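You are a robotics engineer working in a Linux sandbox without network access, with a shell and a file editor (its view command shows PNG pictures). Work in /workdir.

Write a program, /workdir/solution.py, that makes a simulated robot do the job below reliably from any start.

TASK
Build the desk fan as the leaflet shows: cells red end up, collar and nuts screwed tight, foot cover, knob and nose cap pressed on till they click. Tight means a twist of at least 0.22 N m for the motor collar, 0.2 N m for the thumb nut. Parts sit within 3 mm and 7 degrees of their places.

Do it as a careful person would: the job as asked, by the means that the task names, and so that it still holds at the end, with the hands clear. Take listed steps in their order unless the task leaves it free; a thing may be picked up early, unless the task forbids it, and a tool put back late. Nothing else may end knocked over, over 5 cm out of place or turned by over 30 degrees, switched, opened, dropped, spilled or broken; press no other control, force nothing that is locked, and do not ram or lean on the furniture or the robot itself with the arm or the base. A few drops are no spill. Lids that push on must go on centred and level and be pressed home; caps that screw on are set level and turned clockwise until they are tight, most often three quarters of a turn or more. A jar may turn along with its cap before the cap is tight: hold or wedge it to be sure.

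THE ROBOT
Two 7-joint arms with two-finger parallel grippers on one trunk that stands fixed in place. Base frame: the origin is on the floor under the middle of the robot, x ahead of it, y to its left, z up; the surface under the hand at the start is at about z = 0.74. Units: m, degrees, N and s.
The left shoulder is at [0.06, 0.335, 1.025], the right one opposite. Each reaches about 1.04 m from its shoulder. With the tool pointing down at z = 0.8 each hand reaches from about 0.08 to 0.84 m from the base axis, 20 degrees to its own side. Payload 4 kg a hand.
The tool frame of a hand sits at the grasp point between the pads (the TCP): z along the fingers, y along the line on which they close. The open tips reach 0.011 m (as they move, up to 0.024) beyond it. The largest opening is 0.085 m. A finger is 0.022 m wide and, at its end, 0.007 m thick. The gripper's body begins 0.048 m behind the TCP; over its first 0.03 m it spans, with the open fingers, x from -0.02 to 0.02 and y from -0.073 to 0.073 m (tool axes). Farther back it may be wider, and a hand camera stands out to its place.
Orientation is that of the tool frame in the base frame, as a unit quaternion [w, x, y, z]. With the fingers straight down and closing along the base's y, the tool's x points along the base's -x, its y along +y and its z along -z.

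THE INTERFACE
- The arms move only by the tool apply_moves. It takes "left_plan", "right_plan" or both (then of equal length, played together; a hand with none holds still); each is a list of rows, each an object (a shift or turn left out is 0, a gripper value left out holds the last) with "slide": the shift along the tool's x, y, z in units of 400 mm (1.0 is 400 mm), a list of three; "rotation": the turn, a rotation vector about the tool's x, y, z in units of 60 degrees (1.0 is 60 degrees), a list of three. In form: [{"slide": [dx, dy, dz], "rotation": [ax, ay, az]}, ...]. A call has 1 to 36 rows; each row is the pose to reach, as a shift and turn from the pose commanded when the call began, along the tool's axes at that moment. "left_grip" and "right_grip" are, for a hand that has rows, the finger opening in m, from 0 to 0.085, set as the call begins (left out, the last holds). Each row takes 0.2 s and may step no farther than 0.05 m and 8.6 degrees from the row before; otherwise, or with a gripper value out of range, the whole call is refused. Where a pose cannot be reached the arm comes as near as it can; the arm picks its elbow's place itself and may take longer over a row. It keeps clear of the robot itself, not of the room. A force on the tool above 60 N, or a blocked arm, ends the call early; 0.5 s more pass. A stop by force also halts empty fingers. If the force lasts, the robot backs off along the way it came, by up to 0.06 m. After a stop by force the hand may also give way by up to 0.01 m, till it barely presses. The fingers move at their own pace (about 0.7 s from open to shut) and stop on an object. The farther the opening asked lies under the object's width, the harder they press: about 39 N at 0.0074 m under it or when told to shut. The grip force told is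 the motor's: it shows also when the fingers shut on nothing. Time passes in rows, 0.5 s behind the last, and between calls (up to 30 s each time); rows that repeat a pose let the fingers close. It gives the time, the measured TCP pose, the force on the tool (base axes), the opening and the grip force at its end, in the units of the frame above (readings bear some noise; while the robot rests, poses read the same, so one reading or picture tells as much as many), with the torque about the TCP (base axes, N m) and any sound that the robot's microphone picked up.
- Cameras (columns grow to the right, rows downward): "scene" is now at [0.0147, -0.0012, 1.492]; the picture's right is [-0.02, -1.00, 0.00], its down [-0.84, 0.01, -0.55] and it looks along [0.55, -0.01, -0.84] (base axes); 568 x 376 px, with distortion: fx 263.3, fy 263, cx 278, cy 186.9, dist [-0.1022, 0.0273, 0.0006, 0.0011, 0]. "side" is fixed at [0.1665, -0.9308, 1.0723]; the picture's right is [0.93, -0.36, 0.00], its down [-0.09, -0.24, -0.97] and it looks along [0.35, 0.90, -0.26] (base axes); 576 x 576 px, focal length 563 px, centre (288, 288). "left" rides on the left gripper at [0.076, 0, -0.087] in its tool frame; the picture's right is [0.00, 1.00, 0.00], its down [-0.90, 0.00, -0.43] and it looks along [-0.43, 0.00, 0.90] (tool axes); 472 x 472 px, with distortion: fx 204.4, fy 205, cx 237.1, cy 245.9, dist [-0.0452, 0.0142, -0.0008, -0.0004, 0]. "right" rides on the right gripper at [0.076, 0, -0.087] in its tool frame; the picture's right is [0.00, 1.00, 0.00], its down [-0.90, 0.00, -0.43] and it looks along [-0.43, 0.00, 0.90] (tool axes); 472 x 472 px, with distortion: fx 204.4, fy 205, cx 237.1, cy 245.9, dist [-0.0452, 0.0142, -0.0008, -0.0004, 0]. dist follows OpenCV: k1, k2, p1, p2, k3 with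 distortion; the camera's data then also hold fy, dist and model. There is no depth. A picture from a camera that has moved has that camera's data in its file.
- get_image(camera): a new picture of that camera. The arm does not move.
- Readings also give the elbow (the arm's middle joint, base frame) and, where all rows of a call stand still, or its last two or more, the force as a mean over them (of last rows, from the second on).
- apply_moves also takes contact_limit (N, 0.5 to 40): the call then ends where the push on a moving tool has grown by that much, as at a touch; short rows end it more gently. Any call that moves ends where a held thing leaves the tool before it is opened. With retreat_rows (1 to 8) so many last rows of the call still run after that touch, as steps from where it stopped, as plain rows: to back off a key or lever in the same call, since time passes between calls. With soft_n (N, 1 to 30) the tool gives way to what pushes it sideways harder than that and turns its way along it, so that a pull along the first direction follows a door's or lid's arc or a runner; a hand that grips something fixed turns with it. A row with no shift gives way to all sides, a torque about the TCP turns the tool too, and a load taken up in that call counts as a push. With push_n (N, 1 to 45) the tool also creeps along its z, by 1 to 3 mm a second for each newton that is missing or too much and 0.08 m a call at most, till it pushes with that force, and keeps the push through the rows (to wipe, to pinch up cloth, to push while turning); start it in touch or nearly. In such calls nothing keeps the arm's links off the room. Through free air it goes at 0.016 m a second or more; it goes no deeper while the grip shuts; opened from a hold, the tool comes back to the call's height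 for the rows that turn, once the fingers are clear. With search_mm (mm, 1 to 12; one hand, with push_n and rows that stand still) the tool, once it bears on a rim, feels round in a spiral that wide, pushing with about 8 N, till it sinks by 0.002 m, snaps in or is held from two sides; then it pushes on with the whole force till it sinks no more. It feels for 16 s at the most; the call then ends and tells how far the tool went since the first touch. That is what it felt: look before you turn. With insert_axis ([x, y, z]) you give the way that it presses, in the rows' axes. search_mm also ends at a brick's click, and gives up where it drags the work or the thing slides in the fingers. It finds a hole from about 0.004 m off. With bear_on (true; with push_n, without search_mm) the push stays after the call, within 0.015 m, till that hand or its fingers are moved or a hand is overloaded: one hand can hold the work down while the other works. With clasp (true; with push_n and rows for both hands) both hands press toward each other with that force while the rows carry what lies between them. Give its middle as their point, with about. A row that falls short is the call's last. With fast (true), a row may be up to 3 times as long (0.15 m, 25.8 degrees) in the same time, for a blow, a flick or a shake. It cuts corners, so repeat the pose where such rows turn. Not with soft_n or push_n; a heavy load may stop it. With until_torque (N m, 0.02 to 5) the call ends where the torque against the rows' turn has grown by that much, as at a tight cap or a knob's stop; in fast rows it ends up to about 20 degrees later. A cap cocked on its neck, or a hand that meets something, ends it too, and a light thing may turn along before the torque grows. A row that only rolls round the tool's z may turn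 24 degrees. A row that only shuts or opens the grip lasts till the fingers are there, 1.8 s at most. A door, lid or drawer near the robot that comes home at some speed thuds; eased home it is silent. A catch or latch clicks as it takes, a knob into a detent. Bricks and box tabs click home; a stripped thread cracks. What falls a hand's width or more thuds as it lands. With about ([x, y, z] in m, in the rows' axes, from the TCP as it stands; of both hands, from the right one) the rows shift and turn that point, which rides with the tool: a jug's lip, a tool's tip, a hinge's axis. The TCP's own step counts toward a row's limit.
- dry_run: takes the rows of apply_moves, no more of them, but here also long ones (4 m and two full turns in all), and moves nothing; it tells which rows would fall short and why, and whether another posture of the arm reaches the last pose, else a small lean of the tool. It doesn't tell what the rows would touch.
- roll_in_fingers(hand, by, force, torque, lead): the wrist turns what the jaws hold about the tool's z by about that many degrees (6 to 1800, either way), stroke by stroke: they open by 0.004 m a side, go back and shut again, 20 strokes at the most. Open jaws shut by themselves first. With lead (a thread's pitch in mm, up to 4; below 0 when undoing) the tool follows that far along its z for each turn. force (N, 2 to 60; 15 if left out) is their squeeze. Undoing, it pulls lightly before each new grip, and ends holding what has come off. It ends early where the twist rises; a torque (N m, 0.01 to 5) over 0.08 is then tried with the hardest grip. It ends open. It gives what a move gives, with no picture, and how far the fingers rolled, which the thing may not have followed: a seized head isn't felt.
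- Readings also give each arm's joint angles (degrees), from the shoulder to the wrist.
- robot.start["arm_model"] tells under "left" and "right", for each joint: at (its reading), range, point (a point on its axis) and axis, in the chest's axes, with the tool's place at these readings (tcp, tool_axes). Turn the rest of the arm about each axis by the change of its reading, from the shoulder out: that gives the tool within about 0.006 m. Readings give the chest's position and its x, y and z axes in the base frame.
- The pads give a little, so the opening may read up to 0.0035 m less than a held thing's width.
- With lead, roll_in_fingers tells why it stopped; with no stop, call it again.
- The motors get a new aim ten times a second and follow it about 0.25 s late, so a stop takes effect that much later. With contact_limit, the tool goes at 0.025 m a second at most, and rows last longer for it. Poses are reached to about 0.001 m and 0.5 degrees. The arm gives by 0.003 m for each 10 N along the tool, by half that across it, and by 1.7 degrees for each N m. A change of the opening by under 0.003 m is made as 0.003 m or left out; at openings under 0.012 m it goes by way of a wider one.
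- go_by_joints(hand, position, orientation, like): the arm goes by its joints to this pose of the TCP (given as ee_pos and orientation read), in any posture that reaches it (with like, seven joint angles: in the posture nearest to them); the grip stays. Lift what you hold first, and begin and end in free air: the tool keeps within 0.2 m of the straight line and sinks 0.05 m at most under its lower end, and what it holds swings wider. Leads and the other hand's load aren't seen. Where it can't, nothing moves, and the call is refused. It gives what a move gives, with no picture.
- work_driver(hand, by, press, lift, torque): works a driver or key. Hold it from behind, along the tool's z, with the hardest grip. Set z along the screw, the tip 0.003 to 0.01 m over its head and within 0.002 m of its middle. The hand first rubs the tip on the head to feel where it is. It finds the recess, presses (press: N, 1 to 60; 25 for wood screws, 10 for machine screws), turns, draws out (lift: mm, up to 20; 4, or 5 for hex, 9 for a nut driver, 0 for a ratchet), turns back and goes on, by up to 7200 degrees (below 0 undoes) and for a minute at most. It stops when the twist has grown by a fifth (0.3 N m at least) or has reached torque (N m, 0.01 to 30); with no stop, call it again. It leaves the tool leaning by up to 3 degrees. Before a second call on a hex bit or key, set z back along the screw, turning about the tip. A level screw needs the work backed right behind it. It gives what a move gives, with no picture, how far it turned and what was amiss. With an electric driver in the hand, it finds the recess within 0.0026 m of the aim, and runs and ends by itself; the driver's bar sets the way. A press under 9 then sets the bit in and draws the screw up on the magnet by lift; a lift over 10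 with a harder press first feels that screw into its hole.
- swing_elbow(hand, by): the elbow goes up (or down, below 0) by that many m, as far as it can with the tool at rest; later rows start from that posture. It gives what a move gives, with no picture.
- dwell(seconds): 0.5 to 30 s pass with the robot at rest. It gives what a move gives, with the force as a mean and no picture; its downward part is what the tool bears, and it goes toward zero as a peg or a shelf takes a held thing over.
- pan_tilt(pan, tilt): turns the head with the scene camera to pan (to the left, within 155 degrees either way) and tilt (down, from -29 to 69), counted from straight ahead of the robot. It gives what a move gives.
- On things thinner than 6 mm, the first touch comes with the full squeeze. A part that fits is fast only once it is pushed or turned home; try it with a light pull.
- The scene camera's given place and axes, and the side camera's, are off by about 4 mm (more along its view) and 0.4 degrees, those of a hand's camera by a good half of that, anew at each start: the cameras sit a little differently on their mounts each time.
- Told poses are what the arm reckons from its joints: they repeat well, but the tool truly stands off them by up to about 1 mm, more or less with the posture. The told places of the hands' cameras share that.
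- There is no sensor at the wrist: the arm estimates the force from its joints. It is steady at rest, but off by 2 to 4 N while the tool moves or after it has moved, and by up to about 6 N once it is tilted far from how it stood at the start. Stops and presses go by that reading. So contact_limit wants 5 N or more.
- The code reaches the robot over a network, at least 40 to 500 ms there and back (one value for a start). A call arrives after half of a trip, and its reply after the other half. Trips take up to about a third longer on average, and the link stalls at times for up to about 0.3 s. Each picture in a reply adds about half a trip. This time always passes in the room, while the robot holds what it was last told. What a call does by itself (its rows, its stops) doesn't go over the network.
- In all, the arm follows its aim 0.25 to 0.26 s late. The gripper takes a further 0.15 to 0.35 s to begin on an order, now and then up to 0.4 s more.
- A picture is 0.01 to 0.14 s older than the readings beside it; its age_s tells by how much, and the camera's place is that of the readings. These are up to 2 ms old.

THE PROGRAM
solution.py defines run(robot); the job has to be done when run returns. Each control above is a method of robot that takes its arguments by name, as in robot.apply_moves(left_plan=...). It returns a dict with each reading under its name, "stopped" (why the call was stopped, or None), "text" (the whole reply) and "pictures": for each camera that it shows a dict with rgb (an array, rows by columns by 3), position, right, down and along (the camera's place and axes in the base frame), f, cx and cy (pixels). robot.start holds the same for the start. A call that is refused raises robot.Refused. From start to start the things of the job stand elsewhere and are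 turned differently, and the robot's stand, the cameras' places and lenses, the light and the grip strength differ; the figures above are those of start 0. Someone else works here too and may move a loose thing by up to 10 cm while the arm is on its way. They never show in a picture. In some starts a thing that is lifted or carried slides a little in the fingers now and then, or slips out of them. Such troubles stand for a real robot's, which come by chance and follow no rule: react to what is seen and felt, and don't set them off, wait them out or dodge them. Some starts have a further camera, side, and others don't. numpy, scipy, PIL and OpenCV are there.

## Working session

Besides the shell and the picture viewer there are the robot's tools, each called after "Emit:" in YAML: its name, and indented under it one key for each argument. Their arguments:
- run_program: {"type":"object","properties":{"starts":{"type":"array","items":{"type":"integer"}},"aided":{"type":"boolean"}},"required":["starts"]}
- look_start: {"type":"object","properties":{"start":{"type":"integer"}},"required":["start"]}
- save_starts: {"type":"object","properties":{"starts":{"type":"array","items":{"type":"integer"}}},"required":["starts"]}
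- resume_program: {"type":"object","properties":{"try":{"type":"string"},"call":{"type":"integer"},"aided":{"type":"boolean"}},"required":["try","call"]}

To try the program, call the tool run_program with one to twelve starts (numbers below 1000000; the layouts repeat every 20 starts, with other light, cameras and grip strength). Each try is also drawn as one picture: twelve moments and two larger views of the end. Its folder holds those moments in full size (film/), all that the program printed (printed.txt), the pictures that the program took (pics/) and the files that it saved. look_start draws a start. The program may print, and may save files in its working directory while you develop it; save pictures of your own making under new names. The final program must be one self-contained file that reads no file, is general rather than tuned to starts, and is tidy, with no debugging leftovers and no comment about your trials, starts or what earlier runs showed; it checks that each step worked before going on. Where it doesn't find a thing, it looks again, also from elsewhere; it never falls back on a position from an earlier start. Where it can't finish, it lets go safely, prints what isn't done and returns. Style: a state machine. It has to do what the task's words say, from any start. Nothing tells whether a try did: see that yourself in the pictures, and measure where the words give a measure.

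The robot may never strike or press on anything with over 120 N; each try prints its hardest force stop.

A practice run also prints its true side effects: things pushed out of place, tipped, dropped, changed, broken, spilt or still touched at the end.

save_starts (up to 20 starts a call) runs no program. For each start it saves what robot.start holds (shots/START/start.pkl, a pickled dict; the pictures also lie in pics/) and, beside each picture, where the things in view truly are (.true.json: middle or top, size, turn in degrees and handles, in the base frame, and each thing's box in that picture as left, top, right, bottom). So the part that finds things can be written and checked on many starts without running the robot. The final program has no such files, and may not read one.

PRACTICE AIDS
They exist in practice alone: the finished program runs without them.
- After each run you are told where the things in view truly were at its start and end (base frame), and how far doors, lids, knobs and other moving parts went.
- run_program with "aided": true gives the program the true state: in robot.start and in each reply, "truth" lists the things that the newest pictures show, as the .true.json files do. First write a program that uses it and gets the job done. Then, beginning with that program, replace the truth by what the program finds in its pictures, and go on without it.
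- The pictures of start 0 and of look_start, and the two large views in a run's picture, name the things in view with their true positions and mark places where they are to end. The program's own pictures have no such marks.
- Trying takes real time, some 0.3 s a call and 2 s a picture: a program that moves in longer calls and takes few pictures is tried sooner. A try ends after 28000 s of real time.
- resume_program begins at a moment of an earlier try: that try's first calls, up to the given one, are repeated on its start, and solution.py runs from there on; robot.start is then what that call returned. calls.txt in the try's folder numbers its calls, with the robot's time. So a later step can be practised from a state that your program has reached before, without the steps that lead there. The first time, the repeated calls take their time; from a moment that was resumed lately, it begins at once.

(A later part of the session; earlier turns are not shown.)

View /workdir/v/a.png

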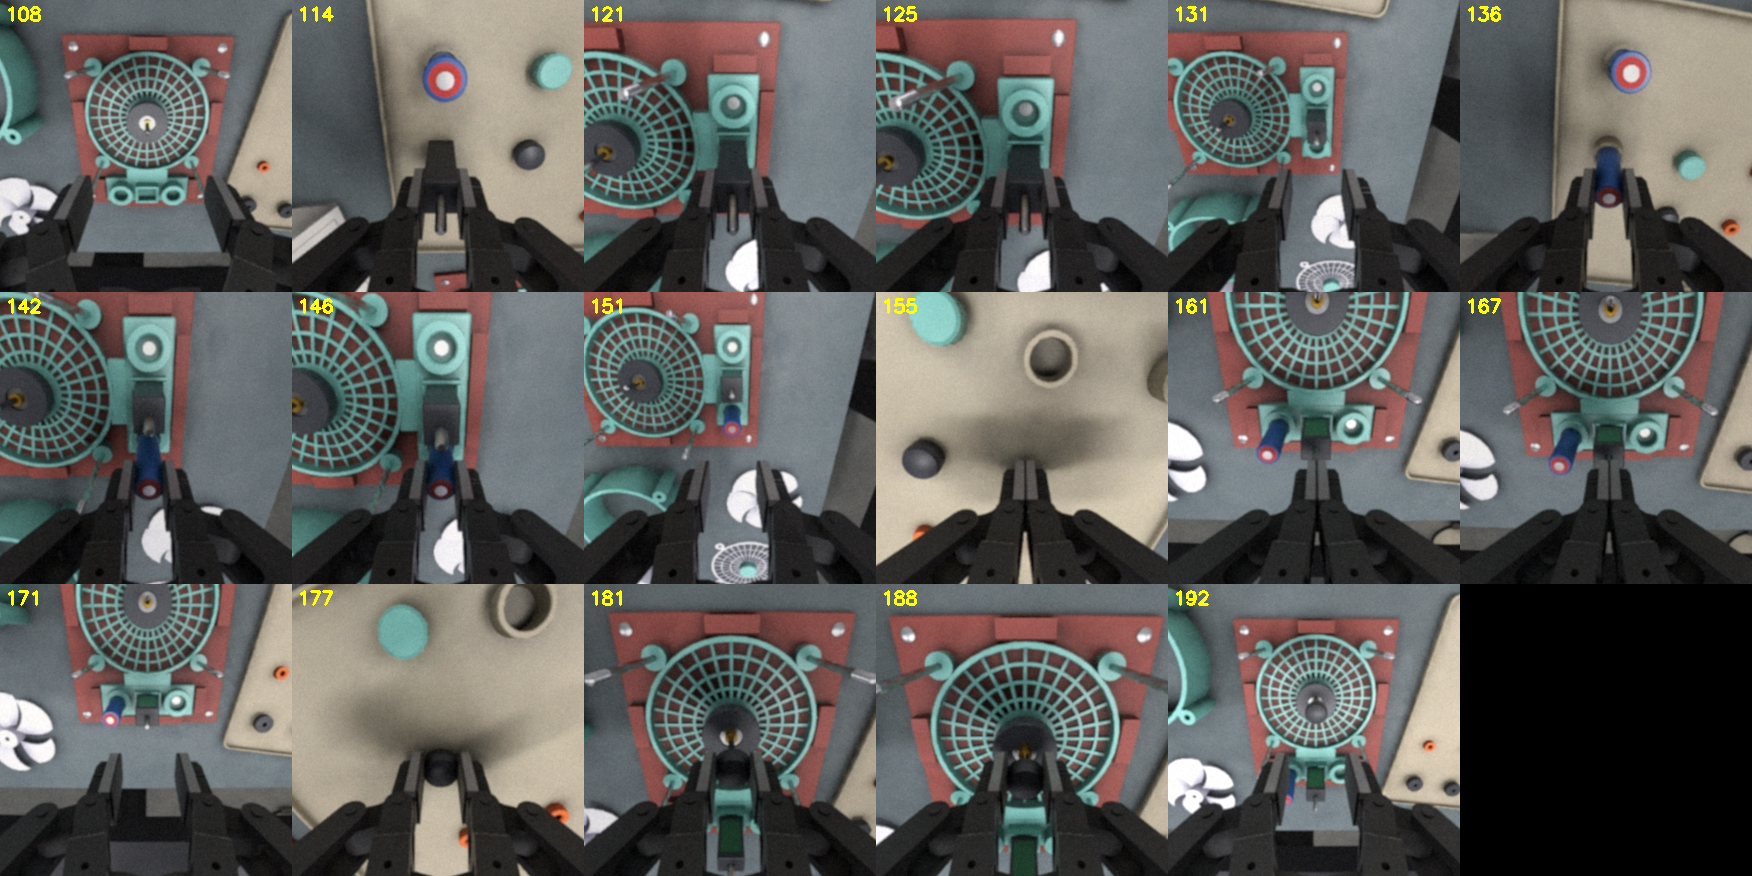

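```bash
cd /workdir
cat > xarm.py <<'EOF'
import numpy as np, cv2, json
from scipy.spatial.transform import Rotation as Rot
def q2R(q): return Rot.from_quat([q[1],q[2],q[3],q[0]]).as_matrix()
DOWN=np.diag([-1.,1,-1])
def TR(yaw,lean=0): return Rot.from_euler('ZY',[yaw,lean],degrees=True).as_matrix()@DOWN
def tip(w): return 0.011+(np.sqrt(0.0573**2-(w/2-0.0046)**2)-0.043)*13/14.2
CAM=np.array([0.076,0,-0.087])
class Arm:
    def __init__(s,robot,h):
        s.r=robot;s.h=h;s.last=robot.start;s.sync(); 
    def sync(s):
        s.p=np.array(s.last[s.h+'_ee_pos']); s.R=q2R(s.last[s.h+'_orientation']); 
        if not hasattr(s,'yaw'):
            y=s.R[:,1]; s.yaw=np.degrees(np.arctan2(-y[0],y[1])); s.lean=0
    def go(s,*wps,grip=None,step=0.04,hold=0,**kw):
        poses=[];p,yaw,lean=s.p,s.yaw,s.lean
        for w in wps:
            q,y,l=np.array(w[0],float),(w[1] if len(w)>1 else yaw),(w[2] if len(w)>2 else lean)
            n=max(1,int(np.ceil(max(np.linalg.norm(q-p)/step,np.hypot(y-yaw,l-lean)/8))))
            poses+=[(p+(q-p)*k/n,yaw+(y-yaw)*k/n,lean+(l-lean)*k/n) for k in range(1,n+1)]; p,yaw,lean=q,y,l
        poses+=[poses[-1]]*hold
        while poses:
            n=min(36,len(poses))
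            while abs(poses[n-1][1]-s.yaw)>170: n-=1
            part,poses=poses[:n],poses[n:]
            rows=[{'slide':(s.R.T@(q-s.p)/0.4).tolist(),'rotation':(Rot.from_matrix(s.R.T@TR(y,l)).as_rotvec(degrees=True)/60).tolist()} for q,y,l in part]
            a={s.h+'_plan':rows,**kw}
            if grip is not None: a[s.h+'_grip']=grip
            s.last=s.r.apply_moves(**a); s.p,s.yaw,s.lean=part[-1]; s.R=TR(s.yaw,s.lean)
            e=np.array(s.last[s.h+'_ee_pos'])-s.p
            if s.last['stopped'] or np.linalg.norm(e)>0.004:
                print('   !',s.h,s.p.round(3),(e*1e3).round(1),s.last['stopped'],s.last.get('heard'),s.last[s.h+'_joint angles']); s.sync(); break
            if s.last.get('heard'): print('   heard',s.last['heard'])
        return s.last
    def look(s): s.last=s.r.get_image(camera=s.h); return s.last
EOF
cat > e6.py <<'EOF'
def run(robot):
    import pickle
    a=Arm(robot,'right'); l=Arm(robot,'left'); log=[]
    T={}
    for t in robot.start['truth']: T.setdefault(t['name'],[]).append(np.array(t['centre']))
    m=T['desk fan motor'][0]
    pic=robot.start['pictures']['scene']
    C=np.array([0.56,-0.09,0.74]); 
    rgb=pic['rgb'].astype(float); gx,gy=np.meshgrid(np.arange(0.3,0.9,0.003),np.arange(-0.4,0.2,0.003)); P=np.dstack([gx,gy,gx*0+0.748]).reshape(-1,3)
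    Rm=np.array([pic['right'],pic['down'],pic['along']])
    uv=cv2.projectPoints((P-pic['position'])@Rm.T,np.zeros(3),np.zeros(3),np.array([[pic['f'],0,pic['cx']],[0,pic['fy'],pic['cy']],[0,0,1]]),pic['dist'])[0].reshape(gx.shape+(2,)).astype(np.float32)
    im=cv2.remap(rgb,uv[...,0],uv[...,1],1); r,g,b=im[...,0],im[...,1],im[...,2]
    k=cv2.morphologyEx(((r>1.35*g)&(r>1.3*b)&(g<1.25*b)&(r>50)).astype(np.uint8),cv2.MORPH_CLOSE,np.ones((9,9)))
    n,lab,st,ce=cv2.connectedComponentsWithStats(k); j=1+np.argmax(st[1:,4]); C[:2]=0.3+0.003*(st[j,0]+st[j,2]/2)+0.024,-0.4+0.003*(st[j,1]+st[j,3]/2)
    print('C',C)
    l.go(([0.45,0.3,1.07],90),([0.45,0.3,1.07],170))
    l.go(([T['fan drum'][0][0]-0.16,0.2,1.0],170),hold=2); l.look()
    l.go(([0.4,0.35,1.07],150))
    a.go(([0.45,-0.33,1.0],90),([C[0]-0.12,-0.3,0.95],180),grip=0.06,hold=2)
    for yaw,off in ((180,(-0.10,0)),(270,(-0.06,-0.04)),(100,(-0.06,0.03))):
        a.go((C+[*off,0.145],yaw),hold=2); a.look()
    a.go((np.array([m[0]-0.11,m[1]-0.10,0.93]),180),hold=2); a.look()
    def near(name,p):
        c=[t for t in a.last['truth'] if t['name']==name]
        return min(c,key=lambda t:np.linalg.norm(np.array(t['centre'])-p)) if c else None
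    jobs=[('desk fan motor',0,0.028,0.012),('motor collar',0,0.048,0.003),('speed switch',0,0.024,0.038),('blue cell',0,0.018,0.045),('speed knob',0,0.022,0.003),('nose cap',0,0.024,0.002),('orange bush',0,0.016,0.0015),('orange bush',1,0.016,0.0015),('thumb nut',0,0.025,0.003)]
    for name,i,w,gz in jobs:
        if name not in T: print('no',name); continue
        p=T[name][i]; yaw=180
        for k in range(3):
            a.go(([*a.p[:2],0.89],),([p[0]-0.05,p[1],0.89],180),([p[0]-0.05,p[1],0.87],180),grip=w+0.014,hold=2); a.look(); t=near(name,p)
            if t is None: break
            if np.linalg.norm(np.array(t['centre'])-p)>0.004: print(name,'MOVED at far look',p,t['centre']); p=np.array(t['centre']); continue
            if name=='speed switch': yaw=t['yaw']+270
            z0=t['foot_top_z'][0]; g=np.array([p[0],p[1],z0+gz+tip(w)])
            a.go(([*p[:2],0.87],yaw),([*p[:2],t['foot_top_z'][1]+0.03],),hold=2); a.look(); t=near(name,p)
            if t is None: break
            if np.linalg.norm(np.array(t['centre'])-p)>0.004: print(name,'MOVED at near look',p,t['centre']); p=np.array(t['centre']); continue
            break
        if t is None: print(name,'not seen'); continue
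        a.go((g,),step=0.02,hold=1); a.go((g,),grip=0.0)
        def rel(tag):
            a.look(); t=near(name,a.p)
            print(name,tag,'t=%.0f'%a.last['time_s'],'w',a.last['right_grip_width'],a.last['right_gripper_force'],None if t is None else (((np.array(t['centre'])-a.last['right_ee_pos'])*1e3).round(1),t['tilt'],t['yaw']))
        rel('grip')
        up=g+[0,0,0.11]
        a.go((up,),(np.array([C[0]-0.05,C[1],up[2]]),),hold=2); rel('over')
        a.go((up,),(g+[0,0,0.03],),hold=2); rel('back')
        if a.last['right_grip_width']>0.005: a.go((g+[0,0,0.0005],),step=0.01,hold=1)
        a.go((a.p,),grip=w+0.014)
    a.go(([*a.p[:2],0.93],),(np.array([m[0]-0.11,m[1]-0.10,0.93]),180),hold=2); a.look()
EOF
cat xarm.py e6.py > solution.py
```

```text
(no output)
```

Emit:
run_program:
  starts: [1,2,4,5,7,8,9,12]
  aided: true

```text
start 1: the program crashed; ended at 41 s after 21 calls; force stops 0; side effects: desk motor is still touched; picture: runs/007_start1/film.png
truly, at the start (base frame, m): desk fan motor middle [0.574, -0.31, 0.772], turned -93.0 degrees; blue cell middle [0.64, -0.446, 0.776], turned -86.0 degrees; blue cell middle [0.639, -0.514, 0.776], turned -94.0 degrees; speed switch middle [0.642, -0.38, 0.784], turned -92.0 degrees; white fan rotor middle [0.444, 0.117, 0.75], turned -114.0 degrees; fan drum middle [0.624, 0.117, 0.768], turned -97.0 degrees; front guard middle [0.517, 0.305, 0.747], turned 3.0 degrees; orange bush middle [0.501, -0.309, 0.748], turned -89.0 degrees; orange bush middle [0.502, -0.373, 0.748], turned -87.0 degrees; orange bush middle [0.5, -0.441, 0.748], turned -92.0 degrees; orange bush middle [0.496, -0.511, 0.748], turned -92.0 degrees; motor collar middle [0.643, -0.308, 0.751], turned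 -92.0 degrees; foot cover middle [0.77, 0.33, 0.76], turned -146.0 degrees; speed knob middle [0.57, -0.442, 0.751], turned -97.0 degrees; nose cap middle [0.573, -0.379, 0.75], turned -86.0 degrees; thumb nut middle [0.433, -0.308, 0.75], turned -86.0 degrees
truly, at the end (base frame, m): desk fan motor middle [0.574, -0.309, 0.772], turned -93.0 degrees; blue cell middle [0.64, -0.446, 0.776], turned -86.0 degrees; blue cell middle [0.639, -0.514, 0.776], turned -94.0 degrees; speed switch middle [0.642, -0.38, 0.784], turned -92.0 degrees; white fan rotor middle [0.444, 0.117, 0.75], turned -114.0 degrees; fan drum middle [0.624, 0.117, 0.768], turned -97.0 degrees; front guard middle [0.517, 0.305, 0.747], turned 3.0 degrees; orange bush middle [0.501, -0.309, 0.748], turned -89.0 degrees; orange bush middle [0.502, -0.373, 0.748], turned -87.0 degrees; orange bush middle [0.5, -0.441, 0.748], turned -92.0 degrees; orange bush middle [0.496, -0.511, 0.748], turned -92.0 degrees; motor collar middle [0.643, -0.308, 0.751], turned -92.0 degrees; foot cover middle [0.77, 0.33, 0.76], turned -146.0 degrees; speed knob middle [0.57, -0.442, 0.751], turned -97.0 degrees; nose cap middle [0.573, -0.379, 0.75], turned -86.0 degrees; thumb nut middle [0.433, -0.308, 0.75], turned -86.0 degrees
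C [ 0.609  -0.0865  0.74  ]
Traceback (most recent call last):
  File "solution.py", line 80, in run
    rel('grip')
    ~~~^^^^^^^^
  File "solution.py", line 79, in rel
    print(name,tag,'t=%.0f'%a.last['time_s'],'w',a.last['right_grip_width'],a.last['right_gripper_force'],None if t is None else (((np.array(t['centre'])-a.last['right_ee_pos'])*1e3).round(1),t['tilt'],t['yaw']))
                            ~~~~~~^^^^^^^^^^
KeyError: 'time_s'

start 2: the program crashed; ended at 37 s after 21 calls; force stops 0; side effects: desk motor is still touched; picture: runs/007_start2/film.png
truly, at the start (base frame, m): desk fan motor middle [0.501, -0.26, 0.772], turned -98.0 degrees; blue cell middle [0.557, -0.4, 0.776], turned -90.0 degrees; blue cell middle [0.55, -0.468, 0.776], turned -98.0 degrees; speed switch middle [0.564, -0.335, 0.784], turned -96.0 degrees; white fan rotor middle [0.402, 0.105, 0.75], turned -101.0 degrees; fan drum middle [0.58, 0.087, 0.768], turned -87.0 degrees; front guard middle [0.403, 0.295, 0.747], turned -84.0 degrees; orange bush middle [0.428, -0.254, 0.748], turned -93.0 degrees; orange bush middle [0.425, -0.317, 0.748], turned -92.0 degrees; orange bush middle [0.418, -0.385, 0.748], turned -96.0 degrees; orange bush middle [0.408, -0.455, 0.748], turned -96.0 degrees; motor collar middle [0.57, -0.263, 0.751], turned -97.0 degrees; foot cover middle [0.563, 0.272, 0.76], turned -93.0 degrees; speed knob middle [0.487, -0.392, 0.751], turned -101.0 degrees; nose cap middle [0.495, -0.329, 0.75], turned -90.0 degrees; thumb nut middle [0.361, -0.248, 0.75], turned -90.0 degrees
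truly, at the end (base frame, m): desk fan motor middle [0.501, -0.261, 0.772], turned -98.0 degrees; blue cell middle [0.557, -0.4, 0.776], turned -90.0 degrees; blue cell middle [0.55, -0.468, 0.776], turned -98.0 degrees; speed switch middle [0.564, -0.335, 0.784], turned -96.0 degrees; white fan rotor middle [0.402, 0.105, 0.75], turned -101.0 degrees; fan drum middle [0.58, 0.087, 0.768], turned -87.0 degrees; front guard middle [0.403, 0.295, 0.747], turned -84.0 degrees; orange bush middle [0.428, -0.254, 0.748], turned -93.0 degrees; orange bush middle [0.425, -0.317, 0.748], turned -92.0 degrees; orange bush middle [0.418, -0.385, 0.748], turned -96.0 degrees; orange bush middle [0.408, -0.455, 0.748], turned -96.0 degrees; motor collar middle [0.57, -0.263, 0.751], turned -97.0 degrees; foot cover middle [0.563, 0.272, 0.76], turned -93.0 degrees; speed knob middle [0.487, -0.392, 0.751], turned -101.0 degrees; nose cap middle [0.495, -0.329, 0.75], turned -90.0 degrees; thumb nut middle [0.361, -0.248, 0.75], turned -90.0 degrees
C [ 0.51  -0.085  0.74 ]
Traceback (most recent call last):
  File "solution.py", line 80, in run
    rel('grip')
    ~~~^^^^^^^^
  File "solution.py", line 79, in rel
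    print(name,tag,'t=%.0f'%a.last['time_s'],'w',a.last['right_grip_width'],a.last['right_gripper_force'],None if t is None else (((np.array(t['centre'])-a.last['right_ee_pos'])*1e3).round(1),t['tilt'],t['yaw']))
                            ~~~~~~^^^^^^^^^^
KeyError: 'time_s'

start 4: the program crashed; ended at 45 s after 21 calls; force stops 0; side effects: desk motor is still touched; picture: runs/007_start4/film.png
truly, at the start (base frame, m): desk fan motor middle [0.586, -0.273, 0.772], turned -98.0 degrees; blue cell middle [0.639, -0.414, 0.776], turned -91.0 degrees; blue cell middle [0.632, -0.482, 0.776], turned -99.0 degrees; speed switch middle [0.647, -0.349, 0.784], turned -97.0 degrees; white fan rotor middle [0.396, 0.082, 0.75], turned 20.0 degrees; fan drum middle [0.659, 0.116, 0.768], turned 19.0 degrees; front guard middle [0.457, 0.277, 0.747], turned 88.0 degrees; orange bush middle [0.512, -0.266, 0.748], turned -94.0 degrees; orange bush middle [0.508, -0.33, 0.748], turned -92.0 degrees; orange bush middle [0.5, -0.397, 0.748], turned -97.0 degrees; orange bush middle [0.49, -0.467, 0.748], turned -97.0 degrees; motor collar middle [0.654, -0.277, 0.751], turned -97.0 degrees; foot cover middle [0.769, 0.304, 0.76], turned 110.0 degrees; speed knob middle [0.569, -0.405, 0.751], turned -102.0 degrees; nose cap middle [0.578, -0.342, 0.75], turned -91.0 degrees; thumb nut middle [0.445, -0.259, 0.75], turned -91.0 degrees
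truly, at the end (base frame, m): desk fan motor middle [0.586, -0.273, 0.772], turned -98.0 degrees; blue cell middle [0.639, -0.414, 0.776], turned -91.0 degrees; blue cell middle [0.632, -0.482, 0.776], turned -99.0 degrees; speed switch middle [0.647, -0.349, 0.784], turned -97.0 degrees; white fan rotor middle [0.396, 0.082, 0.75], turned 20.0 degrees; fan drum middle [0.659, 0.116, 0.768], turned 19.0 degrees; front guard middle [0.457, 0.277, 0.747], turned 88.0 degrees; orange bush middle [0.512, -0.266, 0.748], turned -94.0 degrees; orange bush middle [0.508, -0.33, 0.748], turned -92.0 degrees; orange bush middle [0.5, -0.397, 0.748], turned -97.0 degrees; orange bush middle [0.49, -0.467, 0.748], turned -97.0 degrees; motor collar middle [0.654, -0.277, 0.751], turned -97.0 degrees; foot cover middle [0.769, 0.304, 0.76], turned 110.0 degrees; speed knob middle [0.569, -0.405, 0.751], turned -102.0 degrees; nose cap middle [0.578, -0.342, 0.75], turned -91.0 degrees; thumb nut middle [0.445, -0.259, 0.75], turned -91.0 degrees
C [ 0.606 -0.097  0.74 ]
Traceback (most recent call last):
  File "solution.py", line 80, in run
    rel('grip')
    ~~~^^^^^^^^
  File "solution.py", line 79, in rel
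    print(name,tag,'t=%.0f'%a.last['time_s'],'w',a.last['right_grip_width'],a.last['right_gripper_force'],None if t is None else (((np.array(t['centre'])-a.last['right_ee_pos'])*1e3).round(1),t['tilt'],t['yaw']))
                            ~~~~~~^^^^^^^^^^
KeyError: 'time_s'

start 5: the program crashed; ended at 13 s after 6 calls; force stops 0; side effects: none; picture: runs/007_start5/film.png
truly, at the start (base frame, m): desk fan motor middle [0.579, -0.246, 0.772], turned -84.0 degrees; blue cell middle [0.666, -0.369, 0.776], turned -76.0 degrees; blue cell middle [0.676, -0.436, 0.776], turned -85.0 degrees; speed switch middle [0.657, -0.304, 0.784], turned -83.0 degrees; white fan rotor middle [0.469, 0.157, 0.75], turned -107.0 degrees; fan drum middle [0.649, 0.169, 0.768], turned -87.0 degrees; front guard middle [0.503, 0.34, 0.747], turned -90.0 degrees; orange bush middle [0.506, -0.257, 0.748], turned -79.0 degrees; orange bush middle [0.518, -0.32, 0.748], turned -78.0 degrees; orange bush middle [0.527, -0.387, 0.748], turned -82.0 degrees; orange bush middle [0.535, -0.457, 0.748], turned -82.0 degrees; motor collar middle [0.646, -0.233, 0.751], turned -83.0 degrees; foot cover middle [0.662, 0.337, 0.76], turned -147.0 degrees; speed knob middle [0.596, -0.377, 0.751], turned -87.0 degrees; nose cap middle [0.589, -0.314, 0.75], turned -77.0 degrees; thumb nut middle [0.439, -0.267, 0.75], turned -76.0 degrees
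truly, at the end (base frame, m): desk fan motor middle [0.579, -0.246, 0.772], turned -84.0 degrees; blue cell middle [0.666, -0.369, 0.776], turned -76.0 degrees; blue cell middle [0.676, -0.436, 0.776], turned -85.0 degrees; speed switch middle [0.657, -0.304, 0.784], turned -83.0 degrees; white fan rotor middle [0.469, 0.157, 0.75], turned -107.0 degrees; fan drum middle [0.649, 0.169, 0.768], turned -87.0 degrees; front guard middle [0.503, 0.34, 0.747], turned -90.0 degrees; orange bush middle [0.506, -0.257, 0.748], turned -79.0 degrees; orange bush middle [0.518, -0.32, 0.748], turned -78.0 degrees; orange bush middle [0.527, -0.387, 0.748], turned -82.0 degrees; orange bush middle [0.535, -0.457, 0.748], turned -82.0 degrees; motor collar middle [0.646, -0.233, 0.751], turned -83.0 degrees; foot cover middle [0.662, 0.337, 0.76], turned -147.0 degrees; speed knob middle [0.596, -0.377, 0.751], turned -87.0 degrees; nose cap middle [0.589, -0.314, 0.75], turned -77.0 degrees; thumb nut middle [0.439, -0.267, 0.75], turned -76.0 degrees
C [ 0.618  -0.0385  0.74  ]
   ! right [ 0.49  -0.305  0.958] [-15.5 -25.7  39.5] None None [-37.7, 72.5, -120.7, 94.1, 68.0, 117.4, 175.6]
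Traceback (most recent call last):
  File "solution.py", line 56, in run
    a.go((C+[*off,0.145],yaw),hold=2); a.look()
    ~~~~^^^^^^^^^^^^^^^^^^^^^^^^^^^^^
  File "solution.py", line 29, in go
    s.last=s.r.apply_moves(**a); s.p,s.yaw,s.lean=part[-1]; s.R=TR(s.yaw,s.lean)
           ~~~~~~~~~~~~~~~^^^^^
Refused: row 1 steps farther than a row can; nothing moved

start 7: the program crashed; ended at 13 s after 6 calls; force stops 0; side effects: none; picture: runs/007_start7/film.png
truly, at the start (base frame, m): desk fan motor middle [0.687, -0.354, 0.772], turned -92.0 degrees; blue cell middle [0.755, -0.489, 0.776], turned -85.0 degrees; blue cell middle [0.756, -0.557, 0.776], turned -93.0 degrees; speed switch middle [0.757, -0.423, 0.784], turned -91.0 degrees; white fan rotor middle [0.519, 0.006, 0.75], turned -80.0 degrees; fan drum middle [0.686, 0.007, 0.768], turned -85.0 degrees; front guard middle [0.493, 0.191, 0.747], turned 108.0 degrees; orange bush middle [0.614, -0.355, 0.748], turned -88.0 degrees; orange bush middle [0.616, -0.419, 0.748], turned -86.0 degrees; orange bush middle [0.616, -0.486, 0.748], turned -91.0 degrees; orange bush middle [0.613, -0.557, 0.748], turned -91.0 degrees; motor collar middle [0.756, -0.351, 0.751], turned -91.0 degrees; foot cover middle [0.758, 0.249, 0.76], turned 12.0 degrees; speed knob middle [0.685, -0.487, 0.751], turned -96.0 degrees; nose cap middle [0.687, -0.424, 0.75], turned -85.0 degrees; thumb nut middle [0.546, -0.355, 0.75], turned -85.0 degrees
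truly, at the end (base frame, m): desk fan motor middle [0.687, -0.354, 0.772], turned -92.0 degrees; blue cell middle [0.755, -0.489, 0.776], turned -85.0 degrees; blue cell middle [0.756, -0.557, 0.776], turned -93.0 degrees; speed switch middle [0.757, -0.423, 0.784], turned -91.0 degrees; white fan rotor middle [0.519, 0.006, 0.75], turned -80.0 degrees; fan drum middle [0.686, 0.007, 0.768], turned -85.0 degrees; front guard middle [0.493, 0.191, 0.747], turned 108.0 degrees; orange bush middle [0.614, -0.355, 0.748], turned -88.0 degrees; orange bush middle [0.616, -0.419, 0.748], turned -86.0 degrees; orange bush middle [0.616, -0.486, 0.748], turned -91.0 degrees; orange bush middle [0.613, -0.557, 0.748], turned -91.0 degrees; motor collar middle [0.756, -0.351, 0.751], turned -91.0 degrees; foot cover middle [0.758, 0.249, 0.76], turned 12.0 degrees; speed knob middle [0.685, -0.487, 0.751], turned -96.0 degrees; nose cap middle [0.687, -0.424, 0.75], turned -85.0 degrees; thumb nut middle [0.546, -0.355, 0.75], turned -85.0 degrees
C [ 0.663 -0.184  0.74 ]
   ! right [ 0.528 -0.305  0.958] [-81.9 -21.5  62.7] None None [-38.9, 69.0, -122.5, 96.0, 62.6, 117.6, 175.4]
Traceback (most recent call last):
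  File "solution.py", line 56, in run
    a.go((C+[*off,0.145],yaw),hold=2); a.look()
    ~~~~^^^^^^^^^^^^^^^^^^^^^^^^^^^^^
  File "solution.py", line 29, in go
    s.last=s.r.apply_moves(**a); s.p,s.yaw,s.lean=part[-1]; s.R=TR(s.yaw,s.lean)
           ~~~~~~~~~~~~~~~^^^^^
Refused: row 1 steps farther than a row can; nothing moved

start 8: the program crashed; ended at 12 s after 6 calls; force stops 0; side effects: none; picture: runs/007_start8/film.png
truly, at the start (base frame, m): desk fan motor middle [0.612, -0.373, 0.772], turned -101.0 degrees; blue cell middle [0.659, -0.516, 0.776], turned -93.0 degrees; blue cell middle [0.649, -0.583, 0.776], turned -102.0 degrees; speed switch middle [0.67, -0.451, 0.784], turned -100.0 degrees; white fan rotor middle [0.484, 0.046, 0.75], turned 107.0 degrees; fan drum middle [0.662, 0.102, 0.768], turned -100.0 degrees; front guard middle [0.456, 0.26, 0.747], turned 16.0 degrees; orange bush middle [0.539, -0.363, 0.748], turned -96.0 degrees; orange bush middle [0.532, -0.426, 0.748], turned -95.0 degrees; orange bush middle [0.521, -0.493, 0.748], turned -99.0 degrees; orange bush middle [0.508, -0.562, 0.748], turned -99.0 degrees; motor collar middle [0.68, -0.38, 0.751], turned -100.0 degrees; foot cover middle [0.718, 0.262, 0.76], turned -10.0 degrees; speed knob middle [0.59, -0.504, 0.751], turned -104.0 degrees; nose cap middle [0.601, -0.441, 0.75], turned -94.0 degrees; thumb nut middle [0.472, -0.353, 0.75], turned -93.0 degrees
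truly, at the end (base frame, m): desk fan motor middle [0.612, -0.373, 0.772], turned -101.0 degrees; blue cell middle [0.659, -0.516, 0.776], turned -93.0 degrees; blue cell middle [0.649, -0.583, 0.776], turned -102.0 degrees; speed switch middle [0.67, -0.451, 0.784], turned -100.0 degrees; white fan rotor middle [0.484, 0.046, 0.75], turned 107.0 degrees; fan drum middle [0.662, 0.102, 0.768], turned -100.0 degrees; front guard middle [0.456, 0.26, 0.747], turned 16.0 degrees; orange bush middle [0.539, -0.363, 0.748], turned -96.0 degrees; orange bush middle [0.532, -0.426, 0.748], turned -95.0 degrees; orange bush middle [0.521, -0.493, 0.748], turned -99.0 degrees; orange bush middle [0.508, -0.562, 0.748], turned -99.0 degrees; motor collar middle [0.68, -0.38, 0.751], turned -100.0 degrees; foot cover middle [0.718, 0.262, 0.76], turned -10.0 degrees; speed knob middle [0.59, -0.504, 0.751], turned -104.0 degrees; nose cap middle [0.601, -0.441, 0.75], turned -94.0 degrees; thumb nut middle [0.472, -0.353, 0.75], turned -93.0 degrees
C [ 0.618  -0.1375  0.74  ]
   ! right [ 0.49  -0.305  0.958] [-42.2 -19.6  59.6] None None [-38.5, 69.4, -122.2, 96.1, 63.1, 117.4, 175.5]
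Traceback (most recent call last):
  File "solution.py", line 56, in run
    a.go((C+[*off,0.145],yaw),hold=2); a.look()
    ~~~~^^^^^^^^^^^^^^^^^^^^^^^^^^^^^
  File "solution.py", line 29, in go
    s.last=s.r.apply_moves(**a); s.p,s.yaw,s.lean=part[-1]; s.R=TR(s.yaw,s.lean)
           ~~~~~~~~~~~~~~~^^^^^
Refused: row 1 steps farther than a row can; nothing moved

start 9: the program crashed; ended at 38 s after 21 calls; force stops 0; side effects: desk motor is still touched; picture: runs/007_start9/film.png
truly, at the start (base frame, m): desk fan motor middle [0.533, -0.402, 0.772], turned -81.0 degrees; blue cell middle [0.627, -0.521, 0.776], turned -73.0 degrees; blue cell middle [0.64, -0.588, 0.776], turned -82.0 degrees; speed switch middle [0.615, -0.456, 0.784], turned -80.0 degrees; white fan rotor middle [0.439, 0.015, 0.75], turned 11.0 degrees; fan drum middle [0.623, 0.013, 0.768], turned -86.0 degrees; front guard middle [0.514, 0.203, 0.747], turned 95.0 degrees; orange bush middle [0.462, -0.418, 0.748], turned -76.0 degrees; orange bush middle [0.477, -0.48, 0.748], turned -75.0 degrees; orange bush middle [0.489, -0.546, 0.748], turned -79.0 degrees; orange bush middle [0.501, -0.616, 0.748], turned -79.0 degrees; motor collar middle [0.6, -0.386, 0.751], turned -80.0 degrees; foot cover middle [0.714, 0.179, 0.76], turned -48.0 degrees; speed knob middle [0.557, -0.533, 0.751], turned -84.0 degrees; nose cap middle [0.547, -0.47, 0.75], turned -74.0 degrees; thumb nut middle [0.395, -0.431, 0.75], turned -73.0 degrees
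truly, at the end (base frame, m): desk fan motor middle [0.533, -0.402, 0.772], turned -81.0 degrees; blue cell middle [0.627, -0.521, 0.776], turned -73.0 degrees; blue cell middle [0.64, -0.588, 0.776], turned -82.0 degrees; speed switch middle [0.615, -0.456, 0.784], turned -80.0 degrees; white fan rotor middle [0.439, 0.015, 0.75], turned 11.0 degrees; fan drum middle [0.623, 0.013, 0.768], turned -86.0 degrees; front guard middle [0.514, 0.203, 0.747], turned 95.0 degrees; orange bush middle [0.462, -0.418, 0.748], turned -76.0 degrees; orange bush middle [0.477, -0.48, 0.748], turned -75.0 degrees; orange bush middle [0.489, -0.546, 0.748], turned -79.0 degrees; orange bush middle [0.501, -0.616, 0.748], turned -79.0 degrees; motor collar middle [0.6, -0.386, 0.751], turned -80.0 degrees; foot cover middle [0.714, 0.179, 0.76], turned -48.0 degrees; speed knob middle [0.557, -0.533, 0.751], turned -84.0 degrees; nose cap middle [0.547, -0.47, 0.75], turned -74.0 degrees; thumb nut middle [0.395, -0.431, 0.75], turned -73.0 degrees
C [ 0.564  -0.1825  0.74  ]
Traceback (most recent call last):
  File "solution.py", line 80, in run
    rel('grip')
    ~~~^^^^^^^^
  File "solution.py", line 79, in rel
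    print(name,tag,'t=%.0f'%a.last['time_s'],'w',a.last['right_grip_width'],a.last['right_gripper_force'],None if t is None else (((np.array(t['centre'])-a.last['right_ee_pos'])*1e3).round(1),t['tilt'],t['yaw']))
                            ~~~~~~^^^^^^^^^^
KeyError: 'time_s'

start 12: the program crashed; ended at 36 s after 21 calls; force stops 0; side effects: desk motor is still touched; picture: runs/007_start12/film.png
truly, at the start (base frame, m): desk fan motor middle [0.491, -0.313, 0.772], turned -83.0 degrees; blue cell middle [0.58, -0.435, 0.776], turned -75.0 degrees; blue cell middle [0.591, -0.502, 0.776], turned -84.0 degrees; speed switch middle [0.57, -0.37, 0.784], turned -82.0 degrees; white fan rotor middle [0.353, 0.052, 0.75], turned -92.0 degrees; fan drum middle [0.516, 0.068, 0.768], turned -91.0 degrees; front guard middle [0.452, 0.246, 0.747], turned -9.0 degrees; orange bush middle [0.418, -0.326, 0.748], turned -78.0 degrees; orange bush middle [0.431, -0.388, 0.748], turned -77.0 degrees; orange bush middle [0.442, -0.455, 0.748], turned -81.0 degrees; orange bush middle [0.451, -0.525, 0.748], turned -81.0 degrees; motor collar middle [0.558, -0.299, 0.751], turned -82.0 degrees; foot cover middle [0.672, 0.16, 0.76], turned -154.0 degrees; speed knob middle [0.51, -0.444, 0.751], turned -86.0 degrees; nose cap middle [0.502, -0.381, 0.75], turned -76.0 degrees; thumb nut middle [0.352, -0.337, 0.75], turned -75.0 degrees
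truly, at the end (base frame, m): desk fan motor middle [0.491, -0.314, 0.772], turned -82.0 degrees; blue cell middle [0.58, -0.435, 0.776], turned -75.0 degrees; blue cell middle [0.591, -0.502, 0.776], turned -84.0 degrees; speed switch middle [0.57, -0.37, 0.784], turned -82.0 degrees; white fan rotor middle [0.353, 0.052, 0.75], turned -92.0 degrees; fan drum middle [0.516, 0.068, 0.768], turned -91.0 degrees; front guard middle [0.452, 0.246, 0.747], turned -9.0 degrees; orange bush middle [0.418, -0.326, 0.748], turned -78.0 degrees; orange bush middle [0.431, -0.388, 0.748], turned -77.0 degrees; orange bush middle [0.442, -0.455, 0.748], turned -81.0 degrees; orange bush middle [0.451, -0.525, 0.748], turned -81.0 degrees; motor collar middle [0.558, -0.299, 0.751], turned -82.0 degrees; foot cover middle [0.672, 0.16, 0.76], turned -154.0 degrees; speed knob middle [0.51, -0.444, 0.751], turned -86.0 degrees; nose cap middle [0.502, -0.381, 0.75], turned -76.0 degrees; thumb nut middle [0.352, -0.337, 0.75], turned -75.0 degrees
C [ 0.516 -0.139  0.74 ]
Traceback (most recent call last):
  File "solution.py", line 80, in run
    rel('grip')
    ~~~^^^^^^^^
  File "solution.py", line 79, in rel
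    print(name,tag,'t=%.0f'%a.last['time_s'],'w',a.last['right_grip_width'],a.last['right_gripper_force'],None if t is None else (((np.array(t['centre'])-a.last['right_ee_pos'])*1e3).round(1),t['tilt'],t['yaw']))
                            ~~~~~~^^^^^^^^^^
KeyError: 'time_s'
```

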